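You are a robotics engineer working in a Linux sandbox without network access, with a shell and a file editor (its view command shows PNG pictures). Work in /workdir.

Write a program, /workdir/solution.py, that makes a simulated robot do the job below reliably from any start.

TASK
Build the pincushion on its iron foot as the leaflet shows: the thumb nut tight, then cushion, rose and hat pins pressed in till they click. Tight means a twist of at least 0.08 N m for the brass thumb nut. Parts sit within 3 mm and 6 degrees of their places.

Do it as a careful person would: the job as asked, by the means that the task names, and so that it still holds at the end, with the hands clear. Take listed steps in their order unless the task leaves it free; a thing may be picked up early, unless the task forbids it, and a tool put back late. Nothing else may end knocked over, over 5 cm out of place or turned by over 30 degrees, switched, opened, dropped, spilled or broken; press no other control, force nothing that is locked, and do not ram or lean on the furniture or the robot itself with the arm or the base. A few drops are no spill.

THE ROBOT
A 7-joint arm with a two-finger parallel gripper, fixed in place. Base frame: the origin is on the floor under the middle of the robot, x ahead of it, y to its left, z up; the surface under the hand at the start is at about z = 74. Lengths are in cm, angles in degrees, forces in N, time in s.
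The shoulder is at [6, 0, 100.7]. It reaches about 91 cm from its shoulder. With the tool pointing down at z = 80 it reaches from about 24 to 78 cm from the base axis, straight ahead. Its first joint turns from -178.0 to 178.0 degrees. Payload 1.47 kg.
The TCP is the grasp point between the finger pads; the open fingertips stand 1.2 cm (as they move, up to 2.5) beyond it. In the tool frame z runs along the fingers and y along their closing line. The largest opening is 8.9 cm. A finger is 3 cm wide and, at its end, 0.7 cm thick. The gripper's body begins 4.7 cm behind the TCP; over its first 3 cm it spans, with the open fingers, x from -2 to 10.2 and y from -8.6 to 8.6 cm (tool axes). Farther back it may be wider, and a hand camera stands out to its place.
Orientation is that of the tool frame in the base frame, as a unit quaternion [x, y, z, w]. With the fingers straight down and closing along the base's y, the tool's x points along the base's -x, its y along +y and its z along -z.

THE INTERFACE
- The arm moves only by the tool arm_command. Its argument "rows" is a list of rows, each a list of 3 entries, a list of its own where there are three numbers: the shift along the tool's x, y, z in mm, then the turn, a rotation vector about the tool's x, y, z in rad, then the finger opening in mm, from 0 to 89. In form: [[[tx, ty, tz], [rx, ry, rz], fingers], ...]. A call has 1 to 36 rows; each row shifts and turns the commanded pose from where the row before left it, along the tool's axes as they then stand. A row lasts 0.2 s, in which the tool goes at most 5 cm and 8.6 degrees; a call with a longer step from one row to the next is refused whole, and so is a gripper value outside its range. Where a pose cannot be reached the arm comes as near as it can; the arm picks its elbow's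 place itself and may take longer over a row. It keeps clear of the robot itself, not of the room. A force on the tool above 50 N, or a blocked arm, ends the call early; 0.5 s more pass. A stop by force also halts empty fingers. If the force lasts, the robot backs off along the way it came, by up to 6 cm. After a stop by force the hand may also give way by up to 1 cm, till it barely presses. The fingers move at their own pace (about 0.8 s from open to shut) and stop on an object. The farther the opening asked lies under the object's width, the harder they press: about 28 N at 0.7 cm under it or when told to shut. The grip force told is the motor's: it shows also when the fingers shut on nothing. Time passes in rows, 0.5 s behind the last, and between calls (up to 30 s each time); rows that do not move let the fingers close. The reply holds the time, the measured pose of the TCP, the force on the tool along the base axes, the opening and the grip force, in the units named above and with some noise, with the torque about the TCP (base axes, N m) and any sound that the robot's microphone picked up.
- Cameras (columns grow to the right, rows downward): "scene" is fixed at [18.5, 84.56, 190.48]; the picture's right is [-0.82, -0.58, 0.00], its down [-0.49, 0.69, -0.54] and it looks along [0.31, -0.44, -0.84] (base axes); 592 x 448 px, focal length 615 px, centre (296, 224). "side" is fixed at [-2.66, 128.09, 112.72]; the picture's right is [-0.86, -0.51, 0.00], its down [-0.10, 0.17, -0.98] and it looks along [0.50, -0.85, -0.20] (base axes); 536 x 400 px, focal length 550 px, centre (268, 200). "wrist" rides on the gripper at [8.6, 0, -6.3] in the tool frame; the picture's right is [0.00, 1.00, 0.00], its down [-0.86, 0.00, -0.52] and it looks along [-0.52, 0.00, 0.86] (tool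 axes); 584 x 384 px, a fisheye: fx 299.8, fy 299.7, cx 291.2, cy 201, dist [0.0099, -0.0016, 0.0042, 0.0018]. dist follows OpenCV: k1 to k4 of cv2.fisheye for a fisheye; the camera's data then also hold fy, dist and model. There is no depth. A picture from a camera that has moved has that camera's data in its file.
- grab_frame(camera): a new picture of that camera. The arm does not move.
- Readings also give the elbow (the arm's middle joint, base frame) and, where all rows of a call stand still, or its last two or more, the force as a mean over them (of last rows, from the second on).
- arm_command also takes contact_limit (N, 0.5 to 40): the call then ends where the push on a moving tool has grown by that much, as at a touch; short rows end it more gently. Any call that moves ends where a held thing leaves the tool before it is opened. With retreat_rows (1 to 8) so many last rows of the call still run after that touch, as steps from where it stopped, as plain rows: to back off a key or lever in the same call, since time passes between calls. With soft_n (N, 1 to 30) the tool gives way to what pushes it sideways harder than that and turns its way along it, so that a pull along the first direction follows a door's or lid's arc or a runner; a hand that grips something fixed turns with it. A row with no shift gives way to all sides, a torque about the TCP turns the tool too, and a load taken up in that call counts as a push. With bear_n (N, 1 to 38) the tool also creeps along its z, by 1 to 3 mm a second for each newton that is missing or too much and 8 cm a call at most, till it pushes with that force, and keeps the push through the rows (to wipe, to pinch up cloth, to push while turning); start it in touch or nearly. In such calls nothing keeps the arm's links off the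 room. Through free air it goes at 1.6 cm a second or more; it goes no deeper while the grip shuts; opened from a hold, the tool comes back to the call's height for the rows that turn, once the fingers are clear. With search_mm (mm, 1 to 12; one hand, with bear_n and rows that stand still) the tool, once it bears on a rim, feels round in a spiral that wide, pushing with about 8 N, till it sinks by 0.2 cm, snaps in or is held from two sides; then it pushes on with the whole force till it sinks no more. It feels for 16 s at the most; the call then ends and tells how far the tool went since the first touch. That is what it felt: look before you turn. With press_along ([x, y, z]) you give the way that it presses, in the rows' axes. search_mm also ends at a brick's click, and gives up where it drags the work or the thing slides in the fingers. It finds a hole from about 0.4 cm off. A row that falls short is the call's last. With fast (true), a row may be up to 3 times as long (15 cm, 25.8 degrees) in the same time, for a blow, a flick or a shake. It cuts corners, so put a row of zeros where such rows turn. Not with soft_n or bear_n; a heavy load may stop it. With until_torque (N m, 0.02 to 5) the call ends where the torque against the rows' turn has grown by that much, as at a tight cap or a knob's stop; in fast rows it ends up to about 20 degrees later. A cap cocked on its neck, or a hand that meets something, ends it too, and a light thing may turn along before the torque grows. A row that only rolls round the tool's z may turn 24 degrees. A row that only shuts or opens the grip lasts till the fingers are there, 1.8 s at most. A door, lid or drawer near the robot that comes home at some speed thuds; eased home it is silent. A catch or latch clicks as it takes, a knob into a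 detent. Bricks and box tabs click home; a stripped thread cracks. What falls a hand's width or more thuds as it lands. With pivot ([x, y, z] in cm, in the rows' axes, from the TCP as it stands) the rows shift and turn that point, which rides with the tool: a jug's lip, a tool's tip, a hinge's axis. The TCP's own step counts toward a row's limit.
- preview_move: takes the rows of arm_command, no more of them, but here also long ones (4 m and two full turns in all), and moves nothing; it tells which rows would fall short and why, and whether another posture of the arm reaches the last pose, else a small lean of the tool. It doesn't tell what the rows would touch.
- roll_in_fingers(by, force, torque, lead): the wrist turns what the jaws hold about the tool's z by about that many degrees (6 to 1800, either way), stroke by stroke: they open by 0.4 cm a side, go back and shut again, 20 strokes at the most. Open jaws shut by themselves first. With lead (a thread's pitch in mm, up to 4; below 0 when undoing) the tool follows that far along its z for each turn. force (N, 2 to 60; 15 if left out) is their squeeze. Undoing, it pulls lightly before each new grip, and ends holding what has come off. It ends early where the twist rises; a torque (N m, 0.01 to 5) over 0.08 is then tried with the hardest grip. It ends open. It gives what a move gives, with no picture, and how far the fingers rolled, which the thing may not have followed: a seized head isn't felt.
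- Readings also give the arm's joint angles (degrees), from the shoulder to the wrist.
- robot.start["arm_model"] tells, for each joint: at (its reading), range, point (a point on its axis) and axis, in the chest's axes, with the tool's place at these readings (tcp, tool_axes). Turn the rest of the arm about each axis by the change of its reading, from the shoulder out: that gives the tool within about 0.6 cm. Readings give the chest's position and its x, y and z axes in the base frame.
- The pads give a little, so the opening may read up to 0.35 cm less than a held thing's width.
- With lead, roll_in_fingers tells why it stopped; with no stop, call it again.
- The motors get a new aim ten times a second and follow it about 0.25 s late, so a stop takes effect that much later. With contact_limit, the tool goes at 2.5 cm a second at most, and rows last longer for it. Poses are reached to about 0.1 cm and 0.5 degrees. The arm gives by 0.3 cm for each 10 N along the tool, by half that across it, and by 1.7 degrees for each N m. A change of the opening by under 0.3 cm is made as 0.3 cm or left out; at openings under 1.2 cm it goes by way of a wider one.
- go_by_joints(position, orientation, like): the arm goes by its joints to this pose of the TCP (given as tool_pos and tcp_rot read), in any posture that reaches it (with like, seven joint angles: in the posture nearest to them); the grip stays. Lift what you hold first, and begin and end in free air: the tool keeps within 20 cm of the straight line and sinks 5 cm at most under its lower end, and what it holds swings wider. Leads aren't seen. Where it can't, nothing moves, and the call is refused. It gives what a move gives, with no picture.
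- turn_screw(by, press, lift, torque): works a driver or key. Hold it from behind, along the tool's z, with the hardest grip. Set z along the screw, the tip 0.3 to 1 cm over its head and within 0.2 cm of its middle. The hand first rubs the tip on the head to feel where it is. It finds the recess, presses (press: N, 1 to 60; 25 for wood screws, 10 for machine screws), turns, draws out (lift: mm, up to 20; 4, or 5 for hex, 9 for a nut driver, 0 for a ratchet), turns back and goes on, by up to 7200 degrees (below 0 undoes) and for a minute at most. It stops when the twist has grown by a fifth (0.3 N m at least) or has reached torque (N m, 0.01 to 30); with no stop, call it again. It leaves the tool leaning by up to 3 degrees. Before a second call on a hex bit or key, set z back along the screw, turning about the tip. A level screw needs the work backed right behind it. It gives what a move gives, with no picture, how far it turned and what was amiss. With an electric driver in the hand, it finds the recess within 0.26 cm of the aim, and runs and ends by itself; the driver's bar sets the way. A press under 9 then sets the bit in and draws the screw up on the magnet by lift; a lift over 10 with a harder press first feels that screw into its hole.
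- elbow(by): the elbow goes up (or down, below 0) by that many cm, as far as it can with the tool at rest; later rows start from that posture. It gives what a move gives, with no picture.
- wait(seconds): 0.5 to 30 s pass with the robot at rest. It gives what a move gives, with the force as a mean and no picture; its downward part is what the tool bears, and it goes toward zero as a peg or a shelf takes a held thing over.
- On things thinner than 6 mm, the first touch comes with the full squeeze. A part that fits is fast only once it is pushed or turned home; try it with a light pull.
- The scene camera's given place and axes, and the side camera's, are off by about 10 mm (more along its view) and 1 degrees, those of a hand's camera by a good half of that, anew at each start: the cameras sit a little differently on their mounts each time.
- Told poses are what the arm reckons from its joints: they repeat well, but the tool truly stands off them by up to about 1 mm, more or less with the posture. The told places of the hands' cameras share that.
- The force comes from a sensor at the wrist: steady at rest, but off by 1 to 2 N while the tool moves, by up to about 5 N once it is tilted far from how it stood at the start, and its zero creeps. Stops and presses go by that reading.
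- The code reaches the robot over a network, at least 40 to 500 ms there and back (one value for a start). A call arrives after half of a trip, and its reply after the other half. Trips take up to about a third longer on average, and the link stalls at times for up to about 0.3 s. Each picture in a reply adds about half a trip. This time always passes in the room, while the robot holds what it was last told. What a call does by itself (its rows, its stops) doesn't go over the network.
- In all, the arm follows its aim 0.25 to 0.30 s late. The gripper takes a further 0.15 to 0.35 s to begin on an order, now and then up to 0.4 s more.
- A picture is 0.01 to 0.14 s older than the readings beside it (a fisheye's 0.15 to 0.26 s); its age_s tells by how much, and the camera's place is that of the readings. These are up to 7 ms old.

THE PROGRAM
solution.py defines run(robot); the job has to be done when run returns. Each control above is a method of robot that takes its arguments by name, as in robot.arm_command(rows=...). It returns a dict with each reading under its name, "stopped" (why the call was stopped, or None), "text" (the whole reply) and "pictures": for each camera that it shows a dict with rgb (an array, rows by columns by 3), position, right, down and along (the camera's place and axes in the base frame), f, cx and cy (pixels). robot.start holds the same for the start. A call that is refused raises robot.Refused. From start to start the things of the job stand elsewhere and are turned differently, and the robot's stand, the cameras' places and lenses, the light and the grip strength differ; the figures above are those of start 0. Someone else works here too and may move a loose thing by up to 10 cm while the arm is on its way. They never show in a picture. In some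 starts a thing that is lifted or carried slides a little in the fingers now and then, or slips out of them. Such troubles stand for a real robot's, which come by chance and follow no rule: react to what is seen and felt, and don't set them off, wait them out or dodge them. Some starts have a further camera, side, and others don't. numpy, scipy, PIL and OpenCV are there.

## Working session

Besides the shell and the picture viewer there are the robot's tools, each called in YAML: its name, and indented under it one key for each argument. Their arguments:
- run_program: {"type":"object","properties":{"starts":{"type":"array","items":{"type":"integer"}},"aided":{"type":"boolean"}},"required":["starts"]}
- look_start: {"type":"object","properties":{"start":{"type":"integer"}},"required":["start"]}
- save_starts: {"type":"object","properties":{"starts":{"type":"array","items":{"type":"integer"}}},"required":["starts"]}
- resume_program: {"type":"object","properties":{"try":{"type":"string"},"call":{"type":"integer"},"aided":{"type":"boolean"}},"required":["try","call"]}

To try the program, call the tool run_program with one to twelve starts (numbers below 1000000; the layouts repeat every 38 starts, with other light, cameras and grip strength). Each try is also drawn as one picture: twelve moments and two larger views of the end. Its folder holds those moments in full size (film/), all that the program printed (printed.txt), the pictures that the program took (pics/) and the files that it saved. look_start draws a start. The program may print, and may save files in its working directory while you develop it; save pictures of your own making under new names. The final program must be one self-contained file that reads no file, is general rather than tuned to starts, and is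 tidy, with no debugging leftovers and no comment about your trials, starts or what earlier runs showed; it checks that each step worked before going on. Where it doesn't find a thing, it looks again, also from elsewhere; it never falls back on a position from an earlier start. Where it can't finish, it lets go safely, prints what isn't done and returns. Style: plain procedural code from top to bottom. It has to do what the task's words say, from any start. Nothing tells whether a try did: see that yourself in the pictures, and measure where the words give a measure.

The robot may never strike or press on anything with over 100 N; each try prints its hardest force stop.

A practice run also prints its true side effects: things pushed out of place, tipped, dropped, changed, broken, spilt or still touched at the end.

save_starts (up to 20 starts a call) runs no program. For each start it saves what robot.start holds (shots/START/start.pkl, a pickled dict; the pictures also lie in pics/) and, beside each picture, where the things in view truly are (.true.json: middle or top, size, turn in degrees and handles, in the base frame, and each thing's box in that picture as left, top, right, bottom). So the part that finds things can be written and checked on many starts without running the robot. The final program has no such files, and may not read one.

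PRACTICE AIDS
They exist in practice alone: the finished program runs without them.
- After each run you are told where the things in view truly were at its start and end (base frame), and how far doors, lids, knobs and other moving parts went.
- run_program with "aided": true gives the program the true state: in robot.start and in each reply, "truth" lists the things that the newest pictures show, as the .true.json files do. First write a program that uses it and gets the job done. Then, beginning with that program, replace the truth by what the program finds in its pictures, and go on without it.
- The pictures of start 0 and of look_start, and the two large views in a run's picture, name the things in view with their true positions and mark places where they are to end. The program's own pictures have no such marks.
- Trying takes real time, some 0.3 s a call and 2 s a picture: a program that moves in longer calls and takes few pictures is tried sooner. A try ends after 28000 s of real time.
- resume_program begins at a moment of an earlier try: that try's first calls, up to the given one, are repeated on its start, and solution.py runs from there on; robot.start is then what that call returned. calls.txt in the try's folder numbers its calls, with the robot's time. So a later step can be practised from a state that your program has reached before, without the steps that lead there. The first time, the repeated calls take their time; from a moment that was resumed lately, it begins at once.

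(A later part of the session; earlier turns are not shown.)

```bash
cd /workdir && cat src/b_cam.py src/c_room.py
```

```text
# ---------------------------------------------------------------- pictures

def view_of(picture):
    """A picture with the camera's told pose and the colours on a logarithmic scale."""
    log = np.log(cv2.GaussianBlur(np.float32(picture['rgb']), (0, 0), 0.7) + 8)
    axes = Rotation.from_matrix(np.transpose([picture['right'], picture['down'], picture['along']])).as_matrix()
    return dict(picture, log=log, told=(np.array(picture['position'], float), axes))


def lens_of(view, shift=None):
    """Place and axes of the camera, corrected for how it truly sits on the hand."""
    place, axes = view['told']
    if 'dist' not in view:
        return place, axes
    shift = S['lens shift'] if shift is None else shift
    return place + axes @ shift[:3], axes @ Rotation.from_rotvec(shift[3:6]).as_matrix()


def project(view, X, shift=None):
    place, axes = lens_of(view, shift)
    Y = (X - place) @ axes
    if 'dist' not in view:
        return Y[..., :2] / np.maximum(Y[..., 2:], 1e-3) * view['f'] + [view['cx'], view['cy']]
    r = np.hypot(Y[..., 0], Y[..., 1]) + 1e-9
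    theta = np.arctan2(r, Y[..., 2])
    t, k = theta * theta, view['dist']
    scale = theta * (1 + t * (k[0] + t * (k[1] + t * (k[2] + t * k[3])))) / r
    return Y[..., :2] * scale[..., None] * [view['f'], view['fy']] + [view['cx'], view['cy']]


def sample(image, pixels):
    """The image's values at arrays of pixel positions; zero outside of it."""
    flat = np.float32(pixels).reshape(-1, 2)
    n = len(flat)
    flat = np.vstack([flat, np.zeros((-n % 1024, 2), np.float32)]).reshape(-1, 1024, 2)
    values = cv2.remap(image, flat, None, cv2.INTER_LINEAR).reshape((-1,) + image.shape[2:])
    return values[:n].reshape(pixels.shape[:-1] + image.shape[2:])


def open_pixels(view):
    """One where the picture shows the scene, zero on the fingers and beyond the lens's circle."""
    mask = np.zeros(view['rgb'].shape[:2], np.uint8)
    if 'dist' not in view:
        return np.float32(mask + 1)
    mask[4:-4, 4:-4] = 1
    rows, columns = np.indices(mask.shape)
    mask[np.hypot(columns - view['cx'], rows - view['cy']) > 315] = 0
    tip = fingertip(view['width'])
    for side in (-1, 1):
        for shape in (((0, 0), (0.75, 0), (0, 3.9), (1.5, 3.9)), ((0, 3.9), (1.9, 3.9), (1.0, 6), (4.2, 6))):
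            corners = [(x, side * (view['width'] / 2 + y), tip - back) for y, back in shape for x in (-1.55, 1.55)]
            outline = cv2.convexHull(np.int32(project(view, view['p'] + np.array(corners) @ view['R'].T)))
            cv2.fillConvexPoly(mask, outline, 0)
            cv2.polylines(mask, [outline], True, 0, 6)
    return np.float32(mask)


def look(robot):
    view = dict(view_of(robot.grab_frame(camera='wrist')['pictures']['wrist']), width=S['width'], holding=S['held'])
    view['R'] = view['told'][1] @ S['lens axes'].T
    view['p'] = view['told'][0] - view['R'] @ S['lens place']
    return view


# ---------------------------------------------------------------- the board and the leaflet

def find_board(views):
    """Middle of the lilac board, from where the views show lilac on the table; None if they don't."""
    x, y = np.arange(20, 100, 0.5), np.arange(-70, 80, 0.5)
    plane = np.stack(grid(x, y, [TABLE + BOARD[2]]), -1).reshape(len(x), len(y), 3)
    votes, weight = 0, 0
    for view in views:
        log = cv2.GaussianBlur(view['log'], (0, 0), 1.5)
        pixels = project(view, plane)
        seen = sample(open_pixels(view), pixels) > 0.99
        red, green, blue = np.moveaxis(sample(log, pixels), -1, 0)
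        lilac = (0.4 * red + 0.6 * blue - green > 0.07) & (blue - red > -0.12) & (green > 3.9)
        votes, weight = votes + lilac * seen, weight + seen
    votes = np.float32(np.where(weight > 0, votes / np.maximum(weight, 1) - 0.4, 0))
    cover = cv2.blur(votes, (int(4 * BOARD[1]) - 1, int(4 * BOARD[0]) - 1))
    if cover.max() < 0.12:
        return None
    return plane[cover > cover.max() - 0.004].mean(0)


def fit_outline(views, outline, start, spread, reaches):
    """Fit parameters so that the outline's points lie where the pictures grow brighter along its normals."""
    x, masks = start.copy(), [open_pixels(view) for view in views]
    for reach in reaches:
        A, b = [], []
        steps = np.arange(-reach - 1, reach + 1.1, 0.5)
        for view, mask in zip(views, masks):
            pixels, beside, outside = outline(view, x)
            along = unit(beside - pixels)
            normal = along[:, ::-1] * [1, -1]
            normal *= np.sign(((outside - pixels) * normal).sum(1))[:, None]
            line = pixels[:, None] + steps[:, None] * normal[:, None]
            profile = sum(sample(view['log'], line + o * along[:, None])[..., 1] for o in (-1.5, 0, 1.5)) / 3
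            rise = profile[:, 2:] - profile[:, :-2]
            i, j = np.arange(len(rise)), rise[:, 1:-1].argmax(1) + 1
            bend = np.minimum(rise[i, j - 1] - 2 * rise[i, j] + rise[i, j + 1], -1e-6)
            offset = steps[j + 1] + np.clip(0.25 * (rise[i, j - 1] - rise[i, j + 1]) / bend, -0.5, 0.5)
            good = (sample(mask, line).min(1) > 0.99) & (rise[i, j] > 0.025) & (profile.min(1) > 3.7)
            J = [((outline(view, x + 1e-4 * e)[0] - pixels) * normal).sum(1) / 1e-4 for e in np.eye(len(x))]
            A.append(np.transpose(J)[good])
            b.append(offset[good])
        A, b, step = np.vstack(A), np.concatenate(b), np.zeros(len(x))
        for cut in (reach, 0.6 * reach, 0.4 * reach):
            weight = np.clip(1 - ((b - A @ step) / max(cut, 1)) ** 2, 0, 1) ** 2
            step = np.linalg.solve(A.T @ (A * weight[:, None]) + np.diag(spread ** -2.0),
                                   A.T @ (weight * b) + (start - x) / spread ** 2)
        x = x + step
    return x, weight.sum() / max(len(b), 100)


def board_outline(view, x):
    """The inner edge of the board's pale border; x is the lens shift, the board's place and turn, the border."""
    a, b = np.arange(-11, 11.1, 0.5), np.arange(-26.5, 26.6, 0.5)
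    half = np.array(BOARD[:2]) - x[10]
    points = np.array([(s * half[0], y, 0) for s in (-1, 1) for y in b] + [(y, s * half[1], 0) for s in (-1, 1) for y in a])
    normals = np.repeat([-EX, EX, -EY, EY], [len(b), len(b), len(a), len(a)], 0)
    points = np.stack([points, points + 0.01 * np.cross(EZ, normals), points + 0.01 * normals])
    return project(view, points @ turn(EZ, x[9]).T + x[6:9], x)


def leaflet_outline(view, x):
    """The lower edge and the sides of the leaflet; x is the middle of that edge and its turn."""
    up = turn(EY, LEAFLET[2]) @ EZ
    a, b = np.arange(-20, 20.1, 1.0), np.arange(1, 12.1, 0.5)
    points = np.array([y * EY for y in a] + [s * LEAFLET[0] * EY + h * up for s in (-1, 1) for h in b])
    counts = [len(a), len(b), len(b)]
    points = np.stack([points, points + 0.01 * np.repeat([EY, up, up], counts, 0),
                       points + 0.01 * np.repeat([up, EY, -EY], counts, 0)])
    return project(view, points @ turn(EZ, x[2]).T + [x[0], x[1], TABLE + 0.55])


def set_board(middle, yaw):
    """Note the board's pose; till the leaflet is measured, all the room behind the board counts as taken by it."""
    S['board'], S['board axes'], S['rod'], S['eyelets'] = middle, turn(EZ, yaw), middle + ROD * EZ, turn(EZ, yaw) @ EY
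    S['leaflet'], S['leaflet axes'], S['leaflet reach'] = middle + [BOARD[0], 0, -BOARD[2]], np.eye(3), 60.0


def measure_board(views):
    """Find how the wrist camera sits on the hand together with the board's exact pose; True if they fit."""
    start = np.r_[np.zeros(6), S['board'], 0, 0.6]
    spread = np.r_[0.5, 0.5, 0.5, 0.01, 0.01, 0.01, 3, 3, 0.02, 3, 0.1]
    x, share = fit_outline(views, board_outline, start, spread, (16, 13, 10, 8, 6, 4, 3, 2, 2, 2))
    if share > 0.6:
        S['lens shift'] = x[:6]
        set_board(x[6:9], x[9])
    return share > 0.6


def measure_leaflet(views):
    """Find the leaflet behind the board."""
    places = np.stack(grid(np.arange(13, 24, 0.5), np.arange(-15, 15, 0.5), [0]), -1) + S['board'] * [1, 1, 0]
    contrast = np.zeros(len(places))
    for view in views:
        mask = open_pixels(view)
        edge, _, inside = np.swapaxes([leaflet_outline(view, x) for x in places], 0, 1)
        sides = np.stack([edge + 4 * unit(inside - edge), edge - 4 * unit(inside - edge)])
        light = sample(view['log'], sides)[..., 0]
        contrast += (np.clip(light[0] - light[1], -0.3, 0.3) * (sample(mask, sides).min(0) > 0.99)).sum(1)
    x, share = fit_outline(views, leaflet_outline, places[contrast.argmax()], np.array([2.0, 2, 3]), (8, 6, 4, 3, 3))
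    if share > 0.5:
        S['leaflet'], S['leaflet axes'] = np.array([x[0] - 0.3, x[1], TABLE]), turn(EZ, x[2])
        S['leaflet reach'] = LEAFLET[0]


# ---------------------------------------------------------------- keeping clear of things

def fingertip(width):
    """How far the fingertips stand beyond the TCP at this opening."""
    return float(np.sqrt(5.5 ** 2 - (width / 2 - 0.9) ** 2) - 3.0)


def hand_balls(width):
    """The hand as balls (x, y, z, radius) in the tool frame."""
    finger = [(x, y, 0, 0) for x in (-1.5, 0, 1.5) for y in (0, 0.7)]
    finger += [(x, 0.37, back, 0.37) for x in (-1.15, -0.58, 0, 0.58, 1.15) for back in (0.37, 1.0, 1.7)]
    finger += [(x, 0.6, back, 0.6) for x in (-0.95, 0, 0.95) for back in (2.4, 3.3)]
    finger += [(x, y, back, r) for x in (-0.5, 0.5) for y, back, r in ((1.3, 4.4, 1.2), (2.5, 5.8, 1.7), (2.6, 7.6, 1.8))]
    balls = [(x, side * (width / 2 + y), fingertip(width) - back, r) for x, y, back, r in finger for side in (-1, 1)]
    balls += [(x, y, -5.45, 0.8) for x in (-1.2, -0.6, 0, 0.6, 1.2) for y in (-3, -2, -1, 0, 1, 2, 3)]
    balls += [(0, y, -7.2, 2.5) for y in (-3, 0, 3)]
    balls += [(0, y, z, 4.3) for y in (-1.5, 1.5) for z in (-10.5, -14)]
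    balls += [(-4, y, z, 2.6) for y in (-1.5, 1.5) for z in (-8.8, -11)]
    balls += [(8.9, 0, -6.8, 2.7), (7.4, 0, -9.5, 1.6), (6, 0, -11.3, 1.6), (4.6, 0, -13, 1.6)]
    balls += [(0, 0, z, 6.0) for z in (-19, -23, -27)]
    return np.array(balls)


def to_box(X, middle, half):
    d = np.abs(X - np.float32(middle)) - np.float32(half)
    return np.linalg.norm(np.maximum(d, 0), axis=-1) + np.minimum(d.max(-1), 0)


def to_cylinder(X, middle, axis, radius, half):
    d = X - np.float32(middle)
    h = d @ np.float32(axis)
    side, end = np.sqrt(np.maximum((d * d).sum(-1) - h * h, 0)) - radius, np.abs(h) - half
    return np.hypot(np.maximum(side, 0), np.maximum(end, 0)) + np.minimum(np.maximum(side, end), 0)


def to_ground(X):
    """Distance of points from the table and the board."""
    local = (X - np.float32(S['board'])) @ np.float32(S['board axes'])
    return np.minimum(local[..., 2] + BOARD[2], to_box(local, (0, 0, -BOARD[2]), BOARD))


def to_leaflet(X):
    local = (X - np.float32(S['leaflet'])) @ np.float32(S['leaflet axes'])
    lean = np.radians(LEAFLET[2])
    d = np.stack([local[..., 2] * np.sin(lean) - local[..., 0] * np.cos(lean),
                  np.abs(local[..., 1]) - S['leaflet reach'], local[..., 2] - LEAFLET[1]], -1)
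    return np.linalg.norm(np.maximum(d, 0), axis=-1) + np.minimum(d.max(-1), 0)


def to_things(X, but=()):
    """Distance of points from the leaflet, the foot and all parts but the named ones."""
    local = (X - np.float32(S['board'])) @ np.float32(S['board axes'])
    d = np.minimum(to_leaflet(X), to_box(local, (0, 0, 0), (5.2, 5.2, 1.4)))
    d = np.minimum(d, to_cylinder(local, (0, 0, 0), EZ, 3.4, 3.0))
    for x, y in HOLDERS:
        d = np.minimum(d, to_cylinder(local, (x, y, 0), EZ, 0.75, 1.45))
    if 'rod' not in but:
        d = np.minimum(d, to_cylinder(X, S['rod'] - ROD / 2 * EZ, EZ, 0.4, ROD / 2))
    for name, (middle, axis) in S['poses'].items():
        if name not in but:
            d = np.minimum(d, to_cylinder(X, middle, axis, *size_of(name)))
    return d


def clearance(p, R, balls, but=()):
    """For each tool pose, the least gap between the balls and the ground, and between them and the things."""
    X = np.float32(p.reshape(-1, 1, 3) + balls[:, :3] @ np.swapaxes(R.reshape(-1, 3, 3), 1, 2))
    return (to_ground(X) - balls[:, 3]).min(1), (to_things(X, but) - balls[:, 3]).min(1)


def travel(robot, p, R):
    """Take the hand to a pose by the lowest route that is well clear of everything; True on arrival."""
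    goal, reached = inverse(p, R)
    if not reached[0]:
        return False
    balls = np.vstack([hand_balls(S['width']), hand_balls(S['opening']), S['load']])
    ends = np.array(clearance(np.array([S['p'], p]), np.array([S['R'], R]), balls))
    n = int(2 + max(np.abs(goal[0] - S['q']).max() / 6, np.linalg.norm(p - S['p']) / 3))
    t = np.linspace(0, 1, n)[:, None]
    axes = forward(S['q'] + t * (goal - S['q']))[1]
    axes[0], axes[-1] = S['R'], R
    turns = np.concatenate([[S['R']] * 9, axes, [R] * 9])
    for back, height in zip(*grid([0, 6, 14], [0, 10, 13, 16, 20, 25, 31])):
        a, b = [np.array([end[0] - back, end[1], max(end[2], TABLE + height)]) for end in (S['p'], p)]
        places = np.vstack([np.linspace(S['p'], a, 9), a + t * (b - a), np.linspace(b, p, 9)])
        away = np.linalg.norm(places[:, None] - [S['p'], p], axis=2)
        gaps = clearance(places, turns, balls)
        clear = (gaps[0] > np.minimum(4.8, (ends[0] - 0.3 + 0.5 * away).min(1))).all()
        clear &= (gaps[1] > np.minimum(1.6, (np.minimum(ends[1], 0.5) - 0.1 + 0.15 * away).min(1))).all()
        if clear and (inverse(places, turns, 180)[1] | (away[:, 0] < 4)).all():
            poses = [(a, S['R'])] + list(zip(a + t * (b - a), axes))[1:] + [(p, R)]
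            return send(robot, rows_through(poses, 3.2) + rest_rows(3)) and np.linalg.norm(S['p'] - p) < 0.6
    return False


def viewpoints(target, distances, elevations, count):
    """Reachable tool poses that look at the target from well spread directions."""
    bearing, elevation, distance = grid(np.arange(0, 360, 15) + S['dice'].uniform(0, 15), elevations, distances)
    R = turn(EZ, bearing) @ turn(EY, elevation - 59.0) @ DOWN
    look = R @ S['lens axes'][:, 2]
    p = target - distance[:, None] * look - R @ S['lens place']
    ground, things = clearance(p, R, hand_balls(WIDE))
    good = (ground > 4.8) & (things > 2.0)
    good &= to_things(target - look[:, None] * np.linspace(4.5, 13, 18)[:, None], ['rod']).min(1) > 0.6
    if not good.any():
        return []
    p, R, look, distance = p[good], R[good], look[good], distance[good]
    q, good = inverse(p, R)
    chosen, last = [], S['q']
    while len(chosen) < count and good.any():
        spread = np.min([np.minimum(angle(look, look[k]), 55) for k in chosen], 0) if chosen else 0
        worth = spread - 0.04 * np.abs(q - last).sum(1) - 1.5 * distance - 0.3 * np.abs(q[:, 4])
        chosen.append(np.argmax(np.where(good, worth, -np.inf)))
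        good &= angle(look, look[chosen[-1]]) > 12
        last = q[chosen[-1]]
    chosen.sort(key=lambda k: q[k, 6] * -np.sign(S['q'][6]))
    return [(p[k], R[k]) for k in chosen]
```

```bash
cd /workdir && cat src/d_fit.py src/d_locate.py src/e_survey.py
```

```text
# ---------------------------------------------------------------- seeing the parts

MIX = np.float32([[0.3, 0.5, 0.2], [-1, -0.15, 1], [-0.73, 0.98, -0.28]]).T   # from log colours to tones
SHADOW = (-0.38, -0.13, -0.005, 0.1, 0.05, 0.005)                                # what a shadow adds to a tone
CRISP = {'rose': 0.3}               # how far the edges of a ragged part can be trusted
FOCAL = 450.0                       # focal length of the straightened cut-outs that parts are matched in
SHEET = 128                         # points in a part's drawing, for its edges and for its faces each


def likeness(tone, material, change=0):
    """Log likelihood of the tones for a material."""
    mean, spread = np.float32(np.add(TONES[material], change)).reshape(2, 3)
    return -4 * np.log1p((((tone - mean) / spread) ** 2).sum(-1) / 5) - np.log(spread).sum()


def backdrop(view):
    """What the picture would show without the parts, as names of materials, and where that is the board's top."""
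    rows, columns = np.indices(view['rgb'].shape[:2])[:, ::2, ::2] + 0.5
    flat = np.stack([(columns - view['cx']) / view['f'], (rows - view['cy']) / view['fy']], -1)
    theta = np.linspace(0, 1.5, 60)
    bent = theta * np.polyval(np.r_[view['dist'][::-1], 1], theta ** 2)
    theta = np.interp(np.linalg.norm(flat, axis=-1), bent, theta)[..., None]
    place, axes = lens_of(view)
    rays = np.concatenate([unit(flat) * np.sin(theta), np.cos(theta)], -1) @ axes.T

    def hits(origin, frame, middle, half):
        ends = (np.array([-1, 1])[:, None, None, None] * half + middle - (place - origin) @ frame) / (rays @ frame + 1e-12)
        return np.maximum(ends.min(0).max(-1), 0) < ends.max(0).min(-1)

    board = S['board'], S['board axes']
    names = np.where(hits(*board, (0, 0, -BOARD[2]), (30, 46, 0.01)), 'table', 'any').astype('U6')
    names[hits(*board, (0, 0, -BOARD[2] / 2), (BOARD[0] + 0.05, BOARD[1] + 0.05, BOARD[2] / 2))] = 'border'
    names[hits(*board, (0, 0, 0), (BOARD[0] - 0.7, BOARD[1] - 0.7, 0.01))] = 'lilac'
    leaning = S['leaflet axes'] @ turn(EY, LEAFLET[2])
    names[hits(S['leaflet'], leaning, (1, 0, 15.3), (1, LEAFLET[0] + 0.2, 15.3))] = 'paper'
    for half in ((5.1, 5.1, 1.2), (2.5, 2.5, 3), (0.5, 0.5, ROD + 0.2)):
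        names[hits(*board, (0, 0, half[2] / 2), np.multiply(half, (1, 1, 0.5)))] = 'any'
    for x, y in HOLDERS:
        names[hits(*board, (x, y, 0.75), (0.65, 0.65, 0.75))] = 'any'
    return names.repeat(2, 0).repeat(2, 1), hits(*board, (0, 0, 0), (BOARD[0], BOARD[1], 0.01)).repeat(2, 0).repeat(2, 1)


def study(view):
    """Add to the view its tones under even light and how well the bare work place explains them."""
    if 'maps' in view:
        return view['maps']
    names, on_board = backdrop(view)
    free = open_pixels(view)
    names[free == 0] = 'black'
    tone = view['log'] @ MIX
    plain = (names == 'lilac') | (names == 'table')
    light = tone - np.where((names == 'lilac')[..., None], TONES['lilac'][:3], TONES['table'][:3])
    usual = np.median(light[plain], 0) if plain.any() else np.median(light, (0, 1))
    weight = plain * np.exp(-(((light - usual) / [0.6, 0.25, 0.06]) ** 2).sum(-1))
    sums = cv2.resize(np.float32(np.dstack([(light - usual) * weight[..., None], weight])), None, fx=0.25, fy=0.25,
                      interpolation=cv2.INTER_AREA)
    sums = cv2.resize(cv2.GaussianBlur(sums, (0, 0), 7), free.shape[::-1])
    tone = np.float32(tone - usual - sums[..., :3] / (sums[..., 3:] + 0.03))
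    bare = np.full(free.shape, -99, np.float32)
    for material in np.unique(names[::4, ::4]):
        near = cv2.dilate(np.uint8(names == material), np.ones((3, 3))) > 0
        bare[near] = np.max([bare[near], likeness(tone[near], material),
                             likeness(tone[near], material, SHADOW) - 1], 0)
    if view['holding']:
        free = np.pad(np.ones_like(free[4:-4, 4:-4]), 4)
    view['maps'] = np.dstack([tone, np.maximum(bare, likeness(tone, 'any') - 3), free, on_board & ~np.isin(names, ['any', 'paper'])]).astype(np.float32)
    return view['maps']


def evidence(maps, material):
    """How much better the material explains each pixel than the bare work place does."""
    like = np.max([likeness(maps[..., :3], one) for one in material.split()], 0)
    return np.tanh((like - maps[..., 3]) / 3) * maps[..., 4]


def drawings(kind, distance):
    """For each height of view, points on the part's visible edges and faces, with the viewer towards its +x."""
    if (kind, distance) in S['drawings']:
        return S['drawings'][kind, distance]
    corners, materials = profile_of(kind), [point[2] for point in PROFILES[kind]]
    runs = np.roll(corners, -1, 0) - corners
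    lengths, normals = np.linalg.norm(runs, axis=1), unit(runs)[:, ::-1] * [1, -1]
    marked = (angle(normals, np.roll(normals, 1, 0)) > 40) | (np.array(materials) != np.roll(materials, 1))
    solid = cv2.erode(cv2.fillPoly(np.zeros((800, 400), np.uint8), [np.int32(corners * 100 + [0, 400])], 1), np.ones((5, 5)))
    counts = np.ceil(lengths / 0.15).astype(int)
    run = np.repeat(np.arange(len(runs)), counts)
    spots = corners[run] + runs[run] * np.concatenate([(np.arange(n) + 0.5) / n for n in counts])[:, None]
    ring = np.radians(np.arange(3, 360, 6.0))

    def spun(flat, bearing):
        return np.stack([flat[:, 0] * np.cos(bearing), flat[:, 0] * np.sin(bearing), flat[:, 1]], -1)

    def pick(points, weights, eye):
        keep = np.flatnonzero(weights > 0)
        path = points[keep, None] + unit(eye - points[keep])[:, None] * (0.06 * 1.16 ** np.arange(32))[:, None]
        cells = np.int32(np.clip([100 * path[..., 2] + 400, 100 * np.hypot(path[..., 0], path[..., 1])], 0, [[[799]], [[399]]]))
        keep = keep[~solid[cells[0], cells[1]].any(1)]
        total = np.cumsum(weights[keep])
        return keep[np.searchsorted(total, (np.arange(SHEET) + 0.5) / SHEET * total[-1])], total[-1]

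    sheets = []
    for height in np.radians(np.arange(-90, 91, 5)):
        eye = distance * np.array([np.cos(height) + 1e-3, 0, np.sin(height)])
        i, bearing = grid(np.arange(len(corners)), ring)
        rims = spun(corners[i], bearing)
        before, after = [(spun(normals[j], bearing) * (eye - rims)).sum(1) > 0 for j in (i - 1, i)]
        rim_lengths = corners[i, 0] * np.radians(6) * ((before != after) | (marked[i] & before))
        cosine = (spots[:, 0] - normals[run, 1] * (eye[2] - spots[:, 1]) / (normals[run, 0] + 1e-9)) / eye[0]
        j, side = grid(np.arange(len(run)), [-1, 1])
        grazed = side * np.arccos(np.clip(cosine[j], -1, 1))
        edges = np.vstack([rims, spun(spots[j], grazed)])
        ways = np.vstack([unit(np.cross(EZ, rims)), spun(unit(runs)[run[j]], grazed)])
        weights = np.r_[rim_lengths, ((lengths / counts)[run] * (np.abs(cosine) < 1) * (normals[run, 0] > 0))[j]]
        e, length = pick(edges, weights * np.linalg.norm(np.cross(ways, unit(eye - edges)), axis=1), eye)
        j, bearing = grid(np.arange(len(run)), ring)
        faces = spun(spots[j], bearing)
        facing = (spun(normals[run[j]], bearing) * unit(eye - faces)).sum(1)
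        f, area = pick(faces, facing * spots[j, 0] * np.radians(6) * (lengths / counts)[run[j]], eye)
        shades = np.searchsorted(sorted(set(materials)), materials)[run[j[f]]]
        sheets.append((np.float32(np.vstack([edges[e], edges[e] + 0.01 * ways[e], faces[f]])), shades, length, area))
    S['drawings'][kind, distance] = [np.array(column) for column in zip(*sheets)]
    return S['drawings'][kind, distance]


def cut_out(view, kind, middle, reach):
    """The view round a spot, straightened, as maps of edges and of materials at three grades of blur."""
    place = lens_of(view)[0]
    ahead, distance = unit(middle - place), np.linalg.norm(middle - place)
    axes = np.stack([across(ahead), np.cross(ahead, across(ahead)), ahead], 1)
    n = int(reach * FOCAL / distance)
    spots = np.moveaxis(np.indices((2 * n + 1, 2 * n + 1))[::-1], 0, -1)
    pixels = project(view, place + np.dstack([spots - n, np.full(spots.shape[:2], FOCAL)]) @ axes.T)
    maps = np.dstack([sample(study(view)[..., i:i + 3].copy(), pixels) for i in (0, 3)])
    maps[..., 4] = maps[..., 4] > 0.99
    if maps[n // 2:-n // 2, n // 2:-n // 2, 4].mean() < 0.4:
        return None
    tone = cv2.GaussianBlur(maps[..., :3] * np.float32([1, 0.6, 1.6]), (0, 0), 0.9)
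    gy, gx = np.gradient(tone, axis=(0, 1))
    doubled = ((gx + 1j * gy) ** 2).sum(-1)
    slope, bearing = np.float32(np.sqrt(np.abs(doubled))), np.angle(doubled)
    step = np.dstack([np.cos(bearing / 2), np.sin(bearing / 2)])
    ridge = (slope >= sample(slope, spots + step)) & (slope > sample(slope, spots - step))
    edges = ridge * slope ** 2 / (slope ** 2 + 0.018 ** 2) * cv2.erode(maps[..., 4], np.ones((5, 5)))
    edges = np.float32(edges[..., None] * np.dstack([np.cos(bearing), np.sin(bearing)]))
    shades = [evidence(maps, material) for material in sorted({point[2] for point in PROFILES[kind]})]
    grades = []
    for blur in np.maximum(np.array([0.25, 0.11, 0.04]) * FOCAL / distance, [2.5, 1.8, 1.2]):
        grades.append((np.dstack([cv2.GaussianBlur(edges, (0, 0), blur) * np.float32(2.2 * blur), maps[..., 4:]]),
                       np.vstack([np.dstack([cv2.GaussianBlur(s, (0, 0), 0.6 * blur), maps[..., 5]]) for s in shades])))
    sheets = drawings(kind, min((12, 19, 32), key=lambda d: abs(d - distance)))
    return {'place': place, 'axes': axes, 'n': n, 'grades': grades, 'sheets': sheets}


def agreement(cut, grade, poses):
    """For poses (middle and axis): the part's edges and colours found in the cut-out, and how much of it is in sight."""
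    middle, axis = poses[:, :3], unit(poses[:, 3:])
    eye = cut['place'] - middle
    side = unit(np.cross(axis, eye))
    frame = np.stack([np.cross(side, axis), side, axis], 1)
    points, shades, length, area = cut['sheets']
    k = np.int32(np.round((180 - angle(eye, axis)) / 5))
    frame = np.concatenate([frame @ cut['axes'], frame[..., 2:]], 2)
    Y = points[k] @ np.float32(frame) + np.float32(np.c_[-eye @ cut['axes'], middle[:, 2] - S['board'][2]])[:, None]
    pixels = np.clip(Y[..., :2] / Y[..., 2:3] * np.float32(FOCAL) + cut['n'], 0, 2 * cut['n'])
    low = Y[..., 3] < -0.05
    dx, dy = np.moveaxis(pixels[:, SHEET:2 * SHEET] - pixels[:, :SHEET], -1, 0)
    c, s, free, board = np.moveaxis(sample(cut['grades'][grade][0], pixels[:, :SHEET]), -1, 0)
    free = free * (1 - board * low[:, :SHEET])
    edges = (free * (np.clip((c * (dy * dy - dx * dx) - 2 * s * dx * dy) / (dx * dx + dy * dy + 1e-9), -0.2, 1) - 0.15)).mean(1)
    pixels[:, 2 * SHEET:, 1] += shades[k] * (2 * cut['n'] + 1)
    shade, board = np.moveaxis(sample(cut['grades'][grade][1], pixels[:, 2 * SHEET:]), -1, 0)
    colours = (shade * (1 - board * low[:, 2 * SHEET:])).mean(1)
    return np.array([edges * length[k] / length.mean(), colours * area[k] / area.mean(), free.mean(1)])


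def climb(score, starts, spread, rounds, tries):
    """The starts evolved towards a higher score, the best first; spread shapes the first trial steps."""
    x, shape = np.array(starts), np.tile(np.eye(6), (len(starts), 1, 1))
    ranks = np.log(tries // 5 + 0.5) - np.log(np.arange(1, tries // 5 + 1))
    ranks /= ranks.sum()
    for _ in range(rounds):
        noise = S['dice'].standard_normal((len(x), tries // 2, 6))
        steps = np.concatenate([noise, -noise], 1) @ np.swapaxes(np.linalg.cholesky(shape), 1, 2)
        order = np.argsort(-score((x[:, None] + steps @ spread).reshape(-1, 6)).reshape(len(x), -1), 1)
        best = np.take_along_axis(steps, order[:, :len(ranks), None], 1)
        x = x + ranks @ best @ spread
        x[:, 3:] = unit(x[:, 3:])
        shape = 0.45 * shape + 0.55 * np.swapaxes(best, 1, 2) @ (ranks[:, None] * best) + 1e-6 * np.eye(6)
    return x[np.argsort(-score(x))]


def sphere(count):
    height = 1 - (np.arange(count) + 0.5) * 2 / count
    bearing = np.arange(count) * np.pi * (3 - np.sqrt(5))
    return np.stack([np.sqrt(1 - height ** 2) * np.cos(bearing), np.sqrt(1 - height ** 2) * np.sin(bearing), height], 1)


def gap_under(name, poses):
    """How far the part would hover over the table or the board in these poses; below zero it would cut into them."""
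    corners, axis = profile_of(name), unit(poses[:, 3:])
    side = unit(np.cross(axis, EZ + 1e-4 * EX))
    bearing = np.radians(np.arange(0, 360, 22.5))[:, None, None]
    spokes = np.cos(bearing) * side + np.sin(bearing) * np.cross(axis, side)
    points = poses[:, :3] + corners[:, 0, None, None, None] * spokes + corners[:, 1, None, None, None] * axis
    return to_ground(points).min((0, 1))


def fit(name, views, pose, spread, anyhow=False, prior=None, tint=1.0):
    """The part's pose near a guess, as middle and axis, and how well the views bear it out.

    spread shapes the search steps. With anyhow, every direction of the axis is tried. prior rates poses beforehand.
    tint is how much the part's colours count beside its edges.
    """
    kind = kind_of(name)
    wide = np.linalg.norm(spread[:3], axis=1).max()
    cuts = [cut_out(view, kind, pose[:3], np.linalg.norm(size_of(kind)) + 0.4 + 2.5 * wide) for view in views]
    cuts = [cut for cut in cuts if cut]
    if len(cuts) < max(1, min(2, len(views))):
        return pose, -1.0

    def scorer(grade, colour):
        def score(poses):
            found = sum(agreement(cut, grade, poses) for cut in cuts) / len(cuts)
            return CRISP.get(kind, 1) * found[0] + tint * colour * found[1] + (prior(poses) if prior else 0)
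        return score

    starts = np.tile(pose, (3, 1))
    if anyhow:
        axes = np.vstack([[EZ, EZ, -EZ], sphere(36)])
        starts = climb(scorer(0, 1.2), np.c_[np.tile(pose[:3], (len(axes), 1)), axes], spread, 3, 16)[:14]
    starts = climb(scorer(0, 1.0), starts, spread * (0.5 if anyhow else 1), 4, 30)[:8]
    starts = climb(scorer(1, 0.7), starts, spread * 0.12 / wide, 5, 30)[:3]
    starts = climb(scorer(2, 0.5), starts, spread * 0.05 / wide, 9, 40)
    edges, colours, sight = sum(agreement(cut, 2, starts[:1]) for cut in cuts)[:, 0]
    return starts[0], (CRISP.get(kind, 1) * edges + 0.4 * colours) / max(sight, 0.7 * len(cuts))


def steps_of(name, shift, lean):
    """Search steps of this size in place, and of this many cm at the part's rim in its direction."""
    return np.diag([shift] * 3 + [lean / np.linalg.norm(size_of(name))] * 3)



# ---------------------------------------------------------------- finding the parts

# The support by the pictures from which on a place is worth a closer look, and from which on the part counts as seen there.
SUPPORT = {'lace bobbin': (0.15, 0.42), 'pearl collar': (0.15, 0.4), 'green bobbin': (0.12, 0.32), 'tart tin': (0.18, 0.33),
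           'thumb nut': (0.12, 0.4), 'cushion': (0.2, 0.48), 'rose': (-0.12, 0.12), 'hat pin': (0.07, 0.19)}


def ground_at(X):
    """The points brought down onto the table or the board."""
    on_board = (np.abs(((X - S['board']) @ S['board axes'])[..., :2]) < BOARD[:2]).all(-1)
    return X * [1, 1, 0] + (S['board'][2] - BOARD[2] * ~on_board)[..., None] * EZ


def likely_places(name, views, count):
    """Free places where the views best show the part's colours."""
    radius, half = size_of(name)
    x, y = np.arange(-26, 26, 0.5), np.arange(-46, 46, 0.5)
    places = ground_at(np.stack(grid(x, y, [0]), -1) + S['board']) + min(radius, half) * EZ
    materials = {one for point in PROFILES[kind_of(name)] for one in point[2].split()} - {'any', 'hole'}
    total, weight = 0, 0.5
    for view in views:
        maps = study(view)
        shades = np.max([evidence(maps, material) for material in materials], 0)
        pixels = project(view, places)
        size = radius * view['f'] / np.linalg.norm(places - lens_of(view)[0], axis=1)
        blurs = np.array([1.5, 3, 6, 12, 24])
        blurred = np.stack([sample(cv2.GaussianBlur(shades, (0, 0), blur), pixels) for blur in blurs], 1)
        k = np.abs(np.log(0.45 * size[:, None] / blurs)).argmin(1)
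        seen = sample(maps[..., 4].copy(), pixels)
        total, weight = total + seen * blurred[np.arange(len(k)), k], weight + seen
    worth = np.where(has_room(name, places) & (weight > 1.4), total / weight, -9)
    found = []
    while len(found) < count and worth.max() > -0.3:
        found.append(places[worth.argmax()])
        worth[np.linalg.norm(places - found[-1], axis=1) < radius + 0.8] = -9
    return found


def best_views(views, middle, count):
    """The views that show a spot nearest and free of the fingers."""
    sight = [sample(study(view)[..., 4].copy(), project(view, middle + 1.5 * sphere(12))).mean() ** 2
             / np.linalg.norm(lens_of(view)[0] - middle) for view in views]
    return [views[k] for k in np.argsort(sight)[::-1][:count] if sight[k] > 0]


def resting(name):
    """Rates poses of a loose part: it doesn't cut into the ground, and seldom hovers over it."""
    def prior(poses):
        gap = gap_under(name, poses)
        return -0.5 * np.clip(-gap - 0.1, 0, 2) - 0.1 * np.clip(gap - 0.3, 0, 3)
    return prior


def stubs():
    """Where the middle of a pin would be in each of the board's holders."""
    return S['board'] + np.c_[HOLDERS, [0.3 + size_of('hat pin')[1]] * len(HOLDERS)] @ S['board axes'].T


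def has_room(name, places):
    return to_things(places, [name]) > 0.75 * size_of(name).min()


def measure(name, views, middle):
    """The pose of a loose part near this place, and its support."""
    if kind_of(name) == 'hat pin' and np.linalg.norm(stubs() - middle, axis=1).min() < 1:
        return fit(name, views, np.r_[middle, EZ], np.diag([0.15, 0.15, 0.15, 0, 0, 0]))
    pose, support = fit(name, views, np.r_[middle, EZ], steps_of(name, 0.5, 0.45), True, resting(name))
    if name not in REVERSIBLE:
        flipped = fit(name, views, pose * [1, 1, 1, -1, -1, -1], steps_of(name, 0.3, 0.3), False, resting(name))
        pose, support = max((pose, support), flipped, key=lambda found: found[1])
    upright, share = fit(name, views, np.r_[pose[:3], EZ], np.diag([0.25, 0.25, 0.25, 0, 0, 0]))
    levels = S['board'][2] + size_of(name)[1] - np.array([0, BOARD[2]])
    levels = levels[np.abs(levels - upright[2]) < 0.2]
    if len(levels) and (share > 0.93 * support or (name == 'rose' and angle(pose[3:], EZ) < 20)):
        pose, support = np.r_[upright[:2], levels[0], EZ], share
    return pose, support if has_room(name, pose[:3]) else -1.0


def is_there(name, support):
    return support > SUPPORT[kind_of(name)][1]


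def search(name, views):
    """Note the likeliest pose of a loose part anywhere in the views, apart from places already found empty."""
    def is_new(place):
        return has_room(name, place) and all(np.linalg.norm(place - empty) > 1.5 for empty in S['empty'])

    S['poses'].pop(name, None)
    for places in [stubs()] * (kind_of(name) == 'hat pin') + [likely_places(name, views, 5)]:
        fits = [measure(name, best_views(views, place, 4), place) for place in places if is_new(place)]
        fits = [found for found in fits if is_new(found[0][:3]) and found[1] > SUPPORT[kind_of(name)][0]]
        if fits:
            S['poses'][name] = np.split(max(fits, key=lambda found: found[1])[0], 2)
            return


def take_stock(views):
    """Find all loose parts anew, the most striking ones first."""
    order = ('cushion', 'lace bobbin', 'tart tin', 'green bobbin', 'thumb nut', 'pearl collar', 'rose', 'hat pin 1', 'hat pin 2')
    loose = [name for name in order if name not in S['done']]
    for name in loose:
        S['poses'].pop(name, None)
    for name in loose:
        search(name, views)


def find_eyelets(views, middle, axis):
    """The direction from the cushion's middle to one of the pins' holes; None if the views don't show them."""
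    top = middle + size_of('cushion')[1] * axis
    spokes = turn(axis, np.arange(360.0)) @ across(axis)
    rings = top + EYELET * spokes[:, None] + np.array([0.1, 0.5])[:, None, None, None] * spokes[::30]
    contrast = np.zeros(360)
    for view in views:
        if angle(lens_of(view)[0] - top, axis) < 68:
            light, free = np.moveaxis(sample(study(view)[..., [0, 4]].copy(), project(view, rings)), -1, 0)
            contrast += (free.min((0, 2)) > 0.99) * (light[1] - light[0]).mean(1)
    contrast += np.roll(contrast, 180)
    near = (contrast.argmax() + np.arange(-8, 9)) % 360
    if contrast.max() < 0.3:
        return None
    return unit(np.maximum(contrast[near] - 0.5 * contrast.max(), 0) @ spokes[near])


# ---------------------------------------------------------------- looking round

def look_round(robot, target, distances, elevations, count):
    """Pictures of the target from several sides."""
    return [look(robot) for p, R in viewpoints(target, distances, elevations, count) if travel(robot, p, R)]


def survey(robot):
    """Pictures that show the whole work place, each spot from several sides."""
    set_fingers(robot, WIDE)
    return [view for along in (0, 18, -18)
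            for view in look_round(robot, S['board'] + [-1, along, 0], [33, 37], [55, 70, 85], 3)]


def settle_arm(robot, p, R):
    """Go by joints to a pose in free air, so that the arm takes its elbow-up posture."""
    like = inverse(p, R)[0][0]
    note(robot.go_by_joints(position=p.tolist(), orientation=Rotation.from_matrix(R).as_quat().tolist(), like=like.tolist()))


def waiting_pose():
    """A tool pose high over the table, between the robot and the board."""
    return S['board'] * [0.7, 0.7, 0] + (TABLE + 32) * EZ, turn(EZ, 90.0) @ DOWN


def begin(robot):
    """Take in the first readings; gives the first pictures."""
    start = robot.start
    S.update({'arm': start['arm_model'], 'chest': np.array(start['chest position'], float), 'clicks': 0, 'opening': WIDE,
              'held': None, 'load': np.zeros((0, 4)), 'poses': {}, 'done': [], 'empty': [], 'lens shift': np.zeros(6),
              'aim': np.zeros(3), 'drawings': {}, 'dice': np.random.default_rng(0)})
    note(start)
    set_board(S['chest'] * [1, 1, 0] + [70, 0, TABLE + BOARD[2]], 0.0)
    views = [dict(view_of(picture), width=S['width'], p=S['p'], R=S['R']) for picture in start['pictures'].values()]
    place, axes = next(view['told'] for view in views if 'dist' in view)
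    S['lens place'], S['lens axes'] = (place - S['p']) @ S['R'], S['R'].T @ axes
    return views


def learn_work_place(robot, views):
    """Find the board, the leaflet and the parts; True if the board was found."""
    for bearing in (0, 30, -30, 0):
        middle = find_board(views)
        if middle is None:
            settle_arm(robot, turn(EZ, float(bearing)) @ [40, 0, TABLE + 36], turn(EZ, bearing + 180.0) @ DOWN)
            views = views + [look(robot), view_of(robot.grab_frame(camera='scene')['pictures']['scene'])]
            continue
        set_board(middle, 0.0)
        settle_arm(robot, *waiting_pose())
        views = survey(robot)
        middle = find_board(views)
        if middle is not None:
            set_board(middle, 0.0)
            if measure_board(views):
                measure_leaflet(views)
                take_stock(views)
                return True
    return False


def find(robot, name):
    """Measure a loose part from close by; where it isn't, look for it anew. True if it was found."""
    S['empty'] = []
    for _ in range(5):
        if name in S['poses']:
            middle = S['poses'][name][0]
            set_fingers(robot, WIDE)
            views = look_round(robot, middle, [14, 17, 20, 24, 29], [35, 50, 65, 80], 4)
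            pose, support = measure(name, views, middle)
            if np.linalg.norm(pose[:3] - middle) > 1:
                pose, support = measure(name, views, pose[:3])
            if is_there(name, support) and np.linalg.norm(pose[:3] - middle) < 3:
                S['poses'][name] = np.split(pose, 2)
                return True
            S['empty'].append(middle)
        take_stock(survey(robot))
    return False
```

```bash
cd /workdir && cat src/f_grasp.py
```

```text
# ---------------------------------------------------------------- choosing a grasp

LEANS = (0, 15, -15, 38, -38, 70, -70, 90, -90, 105, -105, 115, -115)   # at which a part may be put down, the best first


def seat_of(name, level=2):
    """The part's middle when its lower end is at one of its three heights."""
    aside = {'hat pin 1': EYELET, 'hat pin 2': -EYELET}.get(name, 0) * S['eyelets']
    return S['rod'] + aside + (SEATS[kind_of(name)][level] + size_of(name)[1] - ROD) * EZ


def grips_of(name):
    """Ways to hold a part: the hand's pitch against it, its middle and axis in the tool frame, and their worth."""
    width, heights, span = GRIPS[kind_of(name)]
    pitch, aside, depth, height = grid(np.arange(-180, 180, 10.0), [-1.1, -0.85, -0.65, -0.4, 0, 0.4, 0.65, 0.85, 1.1],
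                                       [0.35, 0.48, 0.58, 0.7, 0.8, 0.9, 1.0, 1.3, 1.8], heights)
    axes = turn(EY, -pitch) @ -EZ
    middles = np.stack([aside, 0 * aside, fingertip(width) - depth], 1) - height[:, None] * axes
    margin = np.minimum(depth - span * np.abs(axes[:, 0]), 1.5 - np.abs(aside) - span * np.abs(axes[:, 2])) + span / 2
    worth = 2.5 * np.log(np.clip(margin, 0.1, 1.0)) + 0.1 * depth - 0.5 * np.abs(aside) + 1.5 * (height - heights[0])
    return pitch, middles, axes, worth


def awkward(tilt):
    """The cost of working with the hand tilted so far from straight down."""
    return 0.02 * np.abs(tilt) + (tilt / 55) ** 2


def hand_gaps(p, R, widths, but=()):
    """For tool poses, the least gaps to the ground and to the things while the fingers go between these widths."""
    fingers = [balls[balls[:, 2] > -7] for balls in map(hand_balls, widths[1:])]
    return clearance(p, R, np.vstack([hand_balls(widths[0])] + fingers), but)


def poses_for(name, middle, grip, lean=0.0):
    """Tool poses, all round, that bring a part held in this grip to a place, with its axis leaning as asked."""
    upright = turn(EY, np.degrees(np.arctan2(grip[1][0], -grip[1][2]))) @ DOWN
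    R = turn(EZ, np.arange(0, 360, 15.0)) @ turn(EY, lean) @ swing(upright @ grip[1], EZ) @ upright
    return middle - R @ grip[0], R


def mountable(name, pitch, middles):
    """Which grips leave the hand clear of the stack and the ground when the part is put in its place."""
    width, good = width_of(name), np.zeros(len(pitch), bool)
    loose = [other for other in S['poses'] if other not in S['done']]
    chosen = np.flatnonzero(np.abs(pitch - 20) < 81)
    for bearing in (0.0, 180.0, 90.0, -90.0):
        chosen = chosen[~good[chosen]]
        R = turn(EZ, bearing + 180) @ turn(EY, pitch[chosen]) @ DOWN
        p = seat_of(name, 1) - np.einsum('nij,nj->ni', R, middles[chosen])
        if len(p):
            ground, things = hand_gaps(p, R, (width + 0.8, width), loose)
            good[chosen] = (ground > 0.5) & (things > 0.09)
    return good


def grasps(name, middle, axis, pitch, middles, worth):
    """The best reachable grasps of a loose part among these grips: grip's number, tool pose and opening."""
    width = width_of(name)
    spokes = turn(axis, np.arange(0, 360, 10.0)) @ unit(np.cross(np.cross(axis, EZ + 1e-3 * EX), axis))
    frames = np.stack([spokes, np.cross(axis, spokes), 0 * spokes + axis], -1)
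    pitches, number = np.unique(pitch, return_inverse=True)
    R = frames[:, None] @ turn(EY, pitches) @ DOWN
    q, reachable = np.zeros(R.shape[:2] + (7,)), angle(R[..., 2], -EZ) < 72
    if not reachable.any():
        return
    q[reachable], reachable[reachable] = inverse(middle - 2 * R[reachable][..., 2], R[reachable])
    side, k = np.nonzero(reachable[:, number])
    strain = 0.003 * np.abs(q[..., 6]) + 0.006 * np.abs(q[..., 4]) + awkward(angle(R[..., 2], -EZ))
    R, worth = R[side, number[k]], worth[k] - strain[side, number[k]]
    p = middle - np.einsum('nij,nj->ni', R, middles[k])
    tips = np.array([(x, y * (width / 2 + 0.7), fingertip(width)) for x in (-1.5, 1.5) for y in (-1, 1)])
    order = np.flatnonzero(to_ground(p[:, None] + tips @ np.swapaxes(R, 1, 2)).min(1) > 0.12)
    order = order[np.argsort(-worth[order])]
    for play, least in ((1.6, 0.35), (0.9, 0.12)):
        for batch in np.array_split(order, len(order) // 400 + 1):
            if len(batch):
                ground, things = hand_gaps(p[batch], R[batch], (width + play, width), [name])
                good = np.flatnonzero((ground > 0.12) & (things > least))
                for i in batch[good[np.argsort(-worth[batch[good]] - 1.2 * np.minimum(things[good], 1.2))]][:3]:
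                    if inverse(np.array([p[i], p[i] - 4 * R[i, :, 2], p[i] + 4 * EZ]), R[[i, i, i]])[1].all():
                        yield k[i], p[i], R[i], width + play


def best_pose(p, R, width, but=(), rise=4.0):
    """Of several tool poses the one that is clear, in reach also from above, and handiest; None if none is."""
    if not len(p):
        return None
    q, good = inverse(p, R)
    ground, things = hand_gaps(p, R, (width + 0.8, width), but)
    good &= inverse(p + rise * EZ, R)[1] & (ground > 0.1) & (things > -0.1)
    worth = np.minimum(things, 2) - 0.002 * np.abs(q - S['q']).sum(1) - 0.01 * np.abs(q[:, 4]) - 0.006 * np.abs(q[:, 6])
    k = np.argmax(np.where(good, worth, -np.inf))
    return (p[k], R[k]) if good[k] else None


def free_spots(name):
    """Flat places with the most room round them, where a part can be put down."""
    spots = ground_at(np.stack(grid(np.arange(-20, 9, 1.5), np.arange(-30, 31, 1.5), [0]), -1) + S['board'])
    edge = np.abs((np.abs((spots - S['board']) @ S['board axes'])[:, :2] - BOARD[:2]).max(1))
    worth = np.minimum(np.minimum(to_things(spots + EZ, [name]), 2 * edge), 10)
    worth -= 0.15 * np.abs(np.linalg.norm(spots[:, :2], axis=1) - 56) + 2 * (spots[:, 2] < S['board'][2] - 0.5)
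    found = []
    for _ in range(3):
        found.append(spots[worth.argmax()])
        worth[np.linalg.norm(spots - found[-1], axis=1) < 8] = -np.inf
    return found


def height_of(name, lean):
    """How high the part's middle is when it touches the ground at this lean."""
    return (profile_of(name) @ [abs(np.sin(np.radians(lean))), -np.cos(np.radians(lean))]).max()


def put_down_pose(name, grip, lean):
    """A tool pose that brings the held part down to a free spot, leaning so far to the robot's left or right; None if there is none."""
    width = width_of(name)
    for spot in free_spots(name):
        p, R = poses_for(name, spot + height_of(name, lean) * EZ, grip, lean)
        p[:, 2] += np.clip(0.15 - hand_gaps(p, R, (width + 0.8, width))[0], 0, 0.6)
        sideways = np.abs(R @ grip[1] @ unit(spot * [1, 1, 0])) < 0.6
        pose = best_pose(p[sideways], R[sideways], width, [name])
        if pose:
            return pose
    return None


def plan_grasp(name):
    """A grasp from which the part can be mounted, or else put down nearer to upright.

    Gives the grip, the tool pose, the opening and the lean to put it down at (None to mount it); None if there is none.
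    """
    middle, axis = S['poses'][name]
    ends = [axis]
    if name in REVERSIBLE:
        outward = (middle - S['board']) / BOARD * [1, 1, 0]
        axis = axis * np.sign(axis @ (EZ + 0.3 * unit(outward ** 5)))
        ends = [axis, -axis]
    pitch, middles, axes, worth = grips_of(name)
    direct = mountable(name, pitch, middles)
    for lean in (None,) + LEANS:
        tilt = (pitch + (lean or 0) + 180) % 360 - 180
        chosen = np.flatnonzero(direct if lean is None else np.abs(tilt - 15) < 56)
        if lean is not None:
            R = turn(EY, tilt[chosen]) @ DOWN
            balls = hand_balls(width_of(name))
            low = (balls[:, :3] @ R[:, 2].T - balls[:, 3:]).min(0) - (R[:, 2] * middles[chosen]).sum(1)
            chosen = chosen[low + height_of(name, lean) > -0.15]
        for end in ends:
            found = grasps(name, middle, end, pitch[chosen], middles[chosen], (worth - awkward(tilt))[chosen])
            for _, (k, p, R, opening) in zip(range(6), found):
                grip = middles[chosen[k]], axes[chosen[k]]
                if (mounting_pose(name, grip) if lean is None else put_down_pose(name, grip, lean)):
                    return grip, p, R, opening, lean
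    return None


def mounting_pose(name, grip):
    """A tool pose with the held part where it is let go on the stack; None if there is none."""
    rim, release, _ = SEATS[kind_of(name)]
    return best_pose(*poses_for(name, seat_of(name, 1), grip), width_of(name), [name], rim - release + 2)
```

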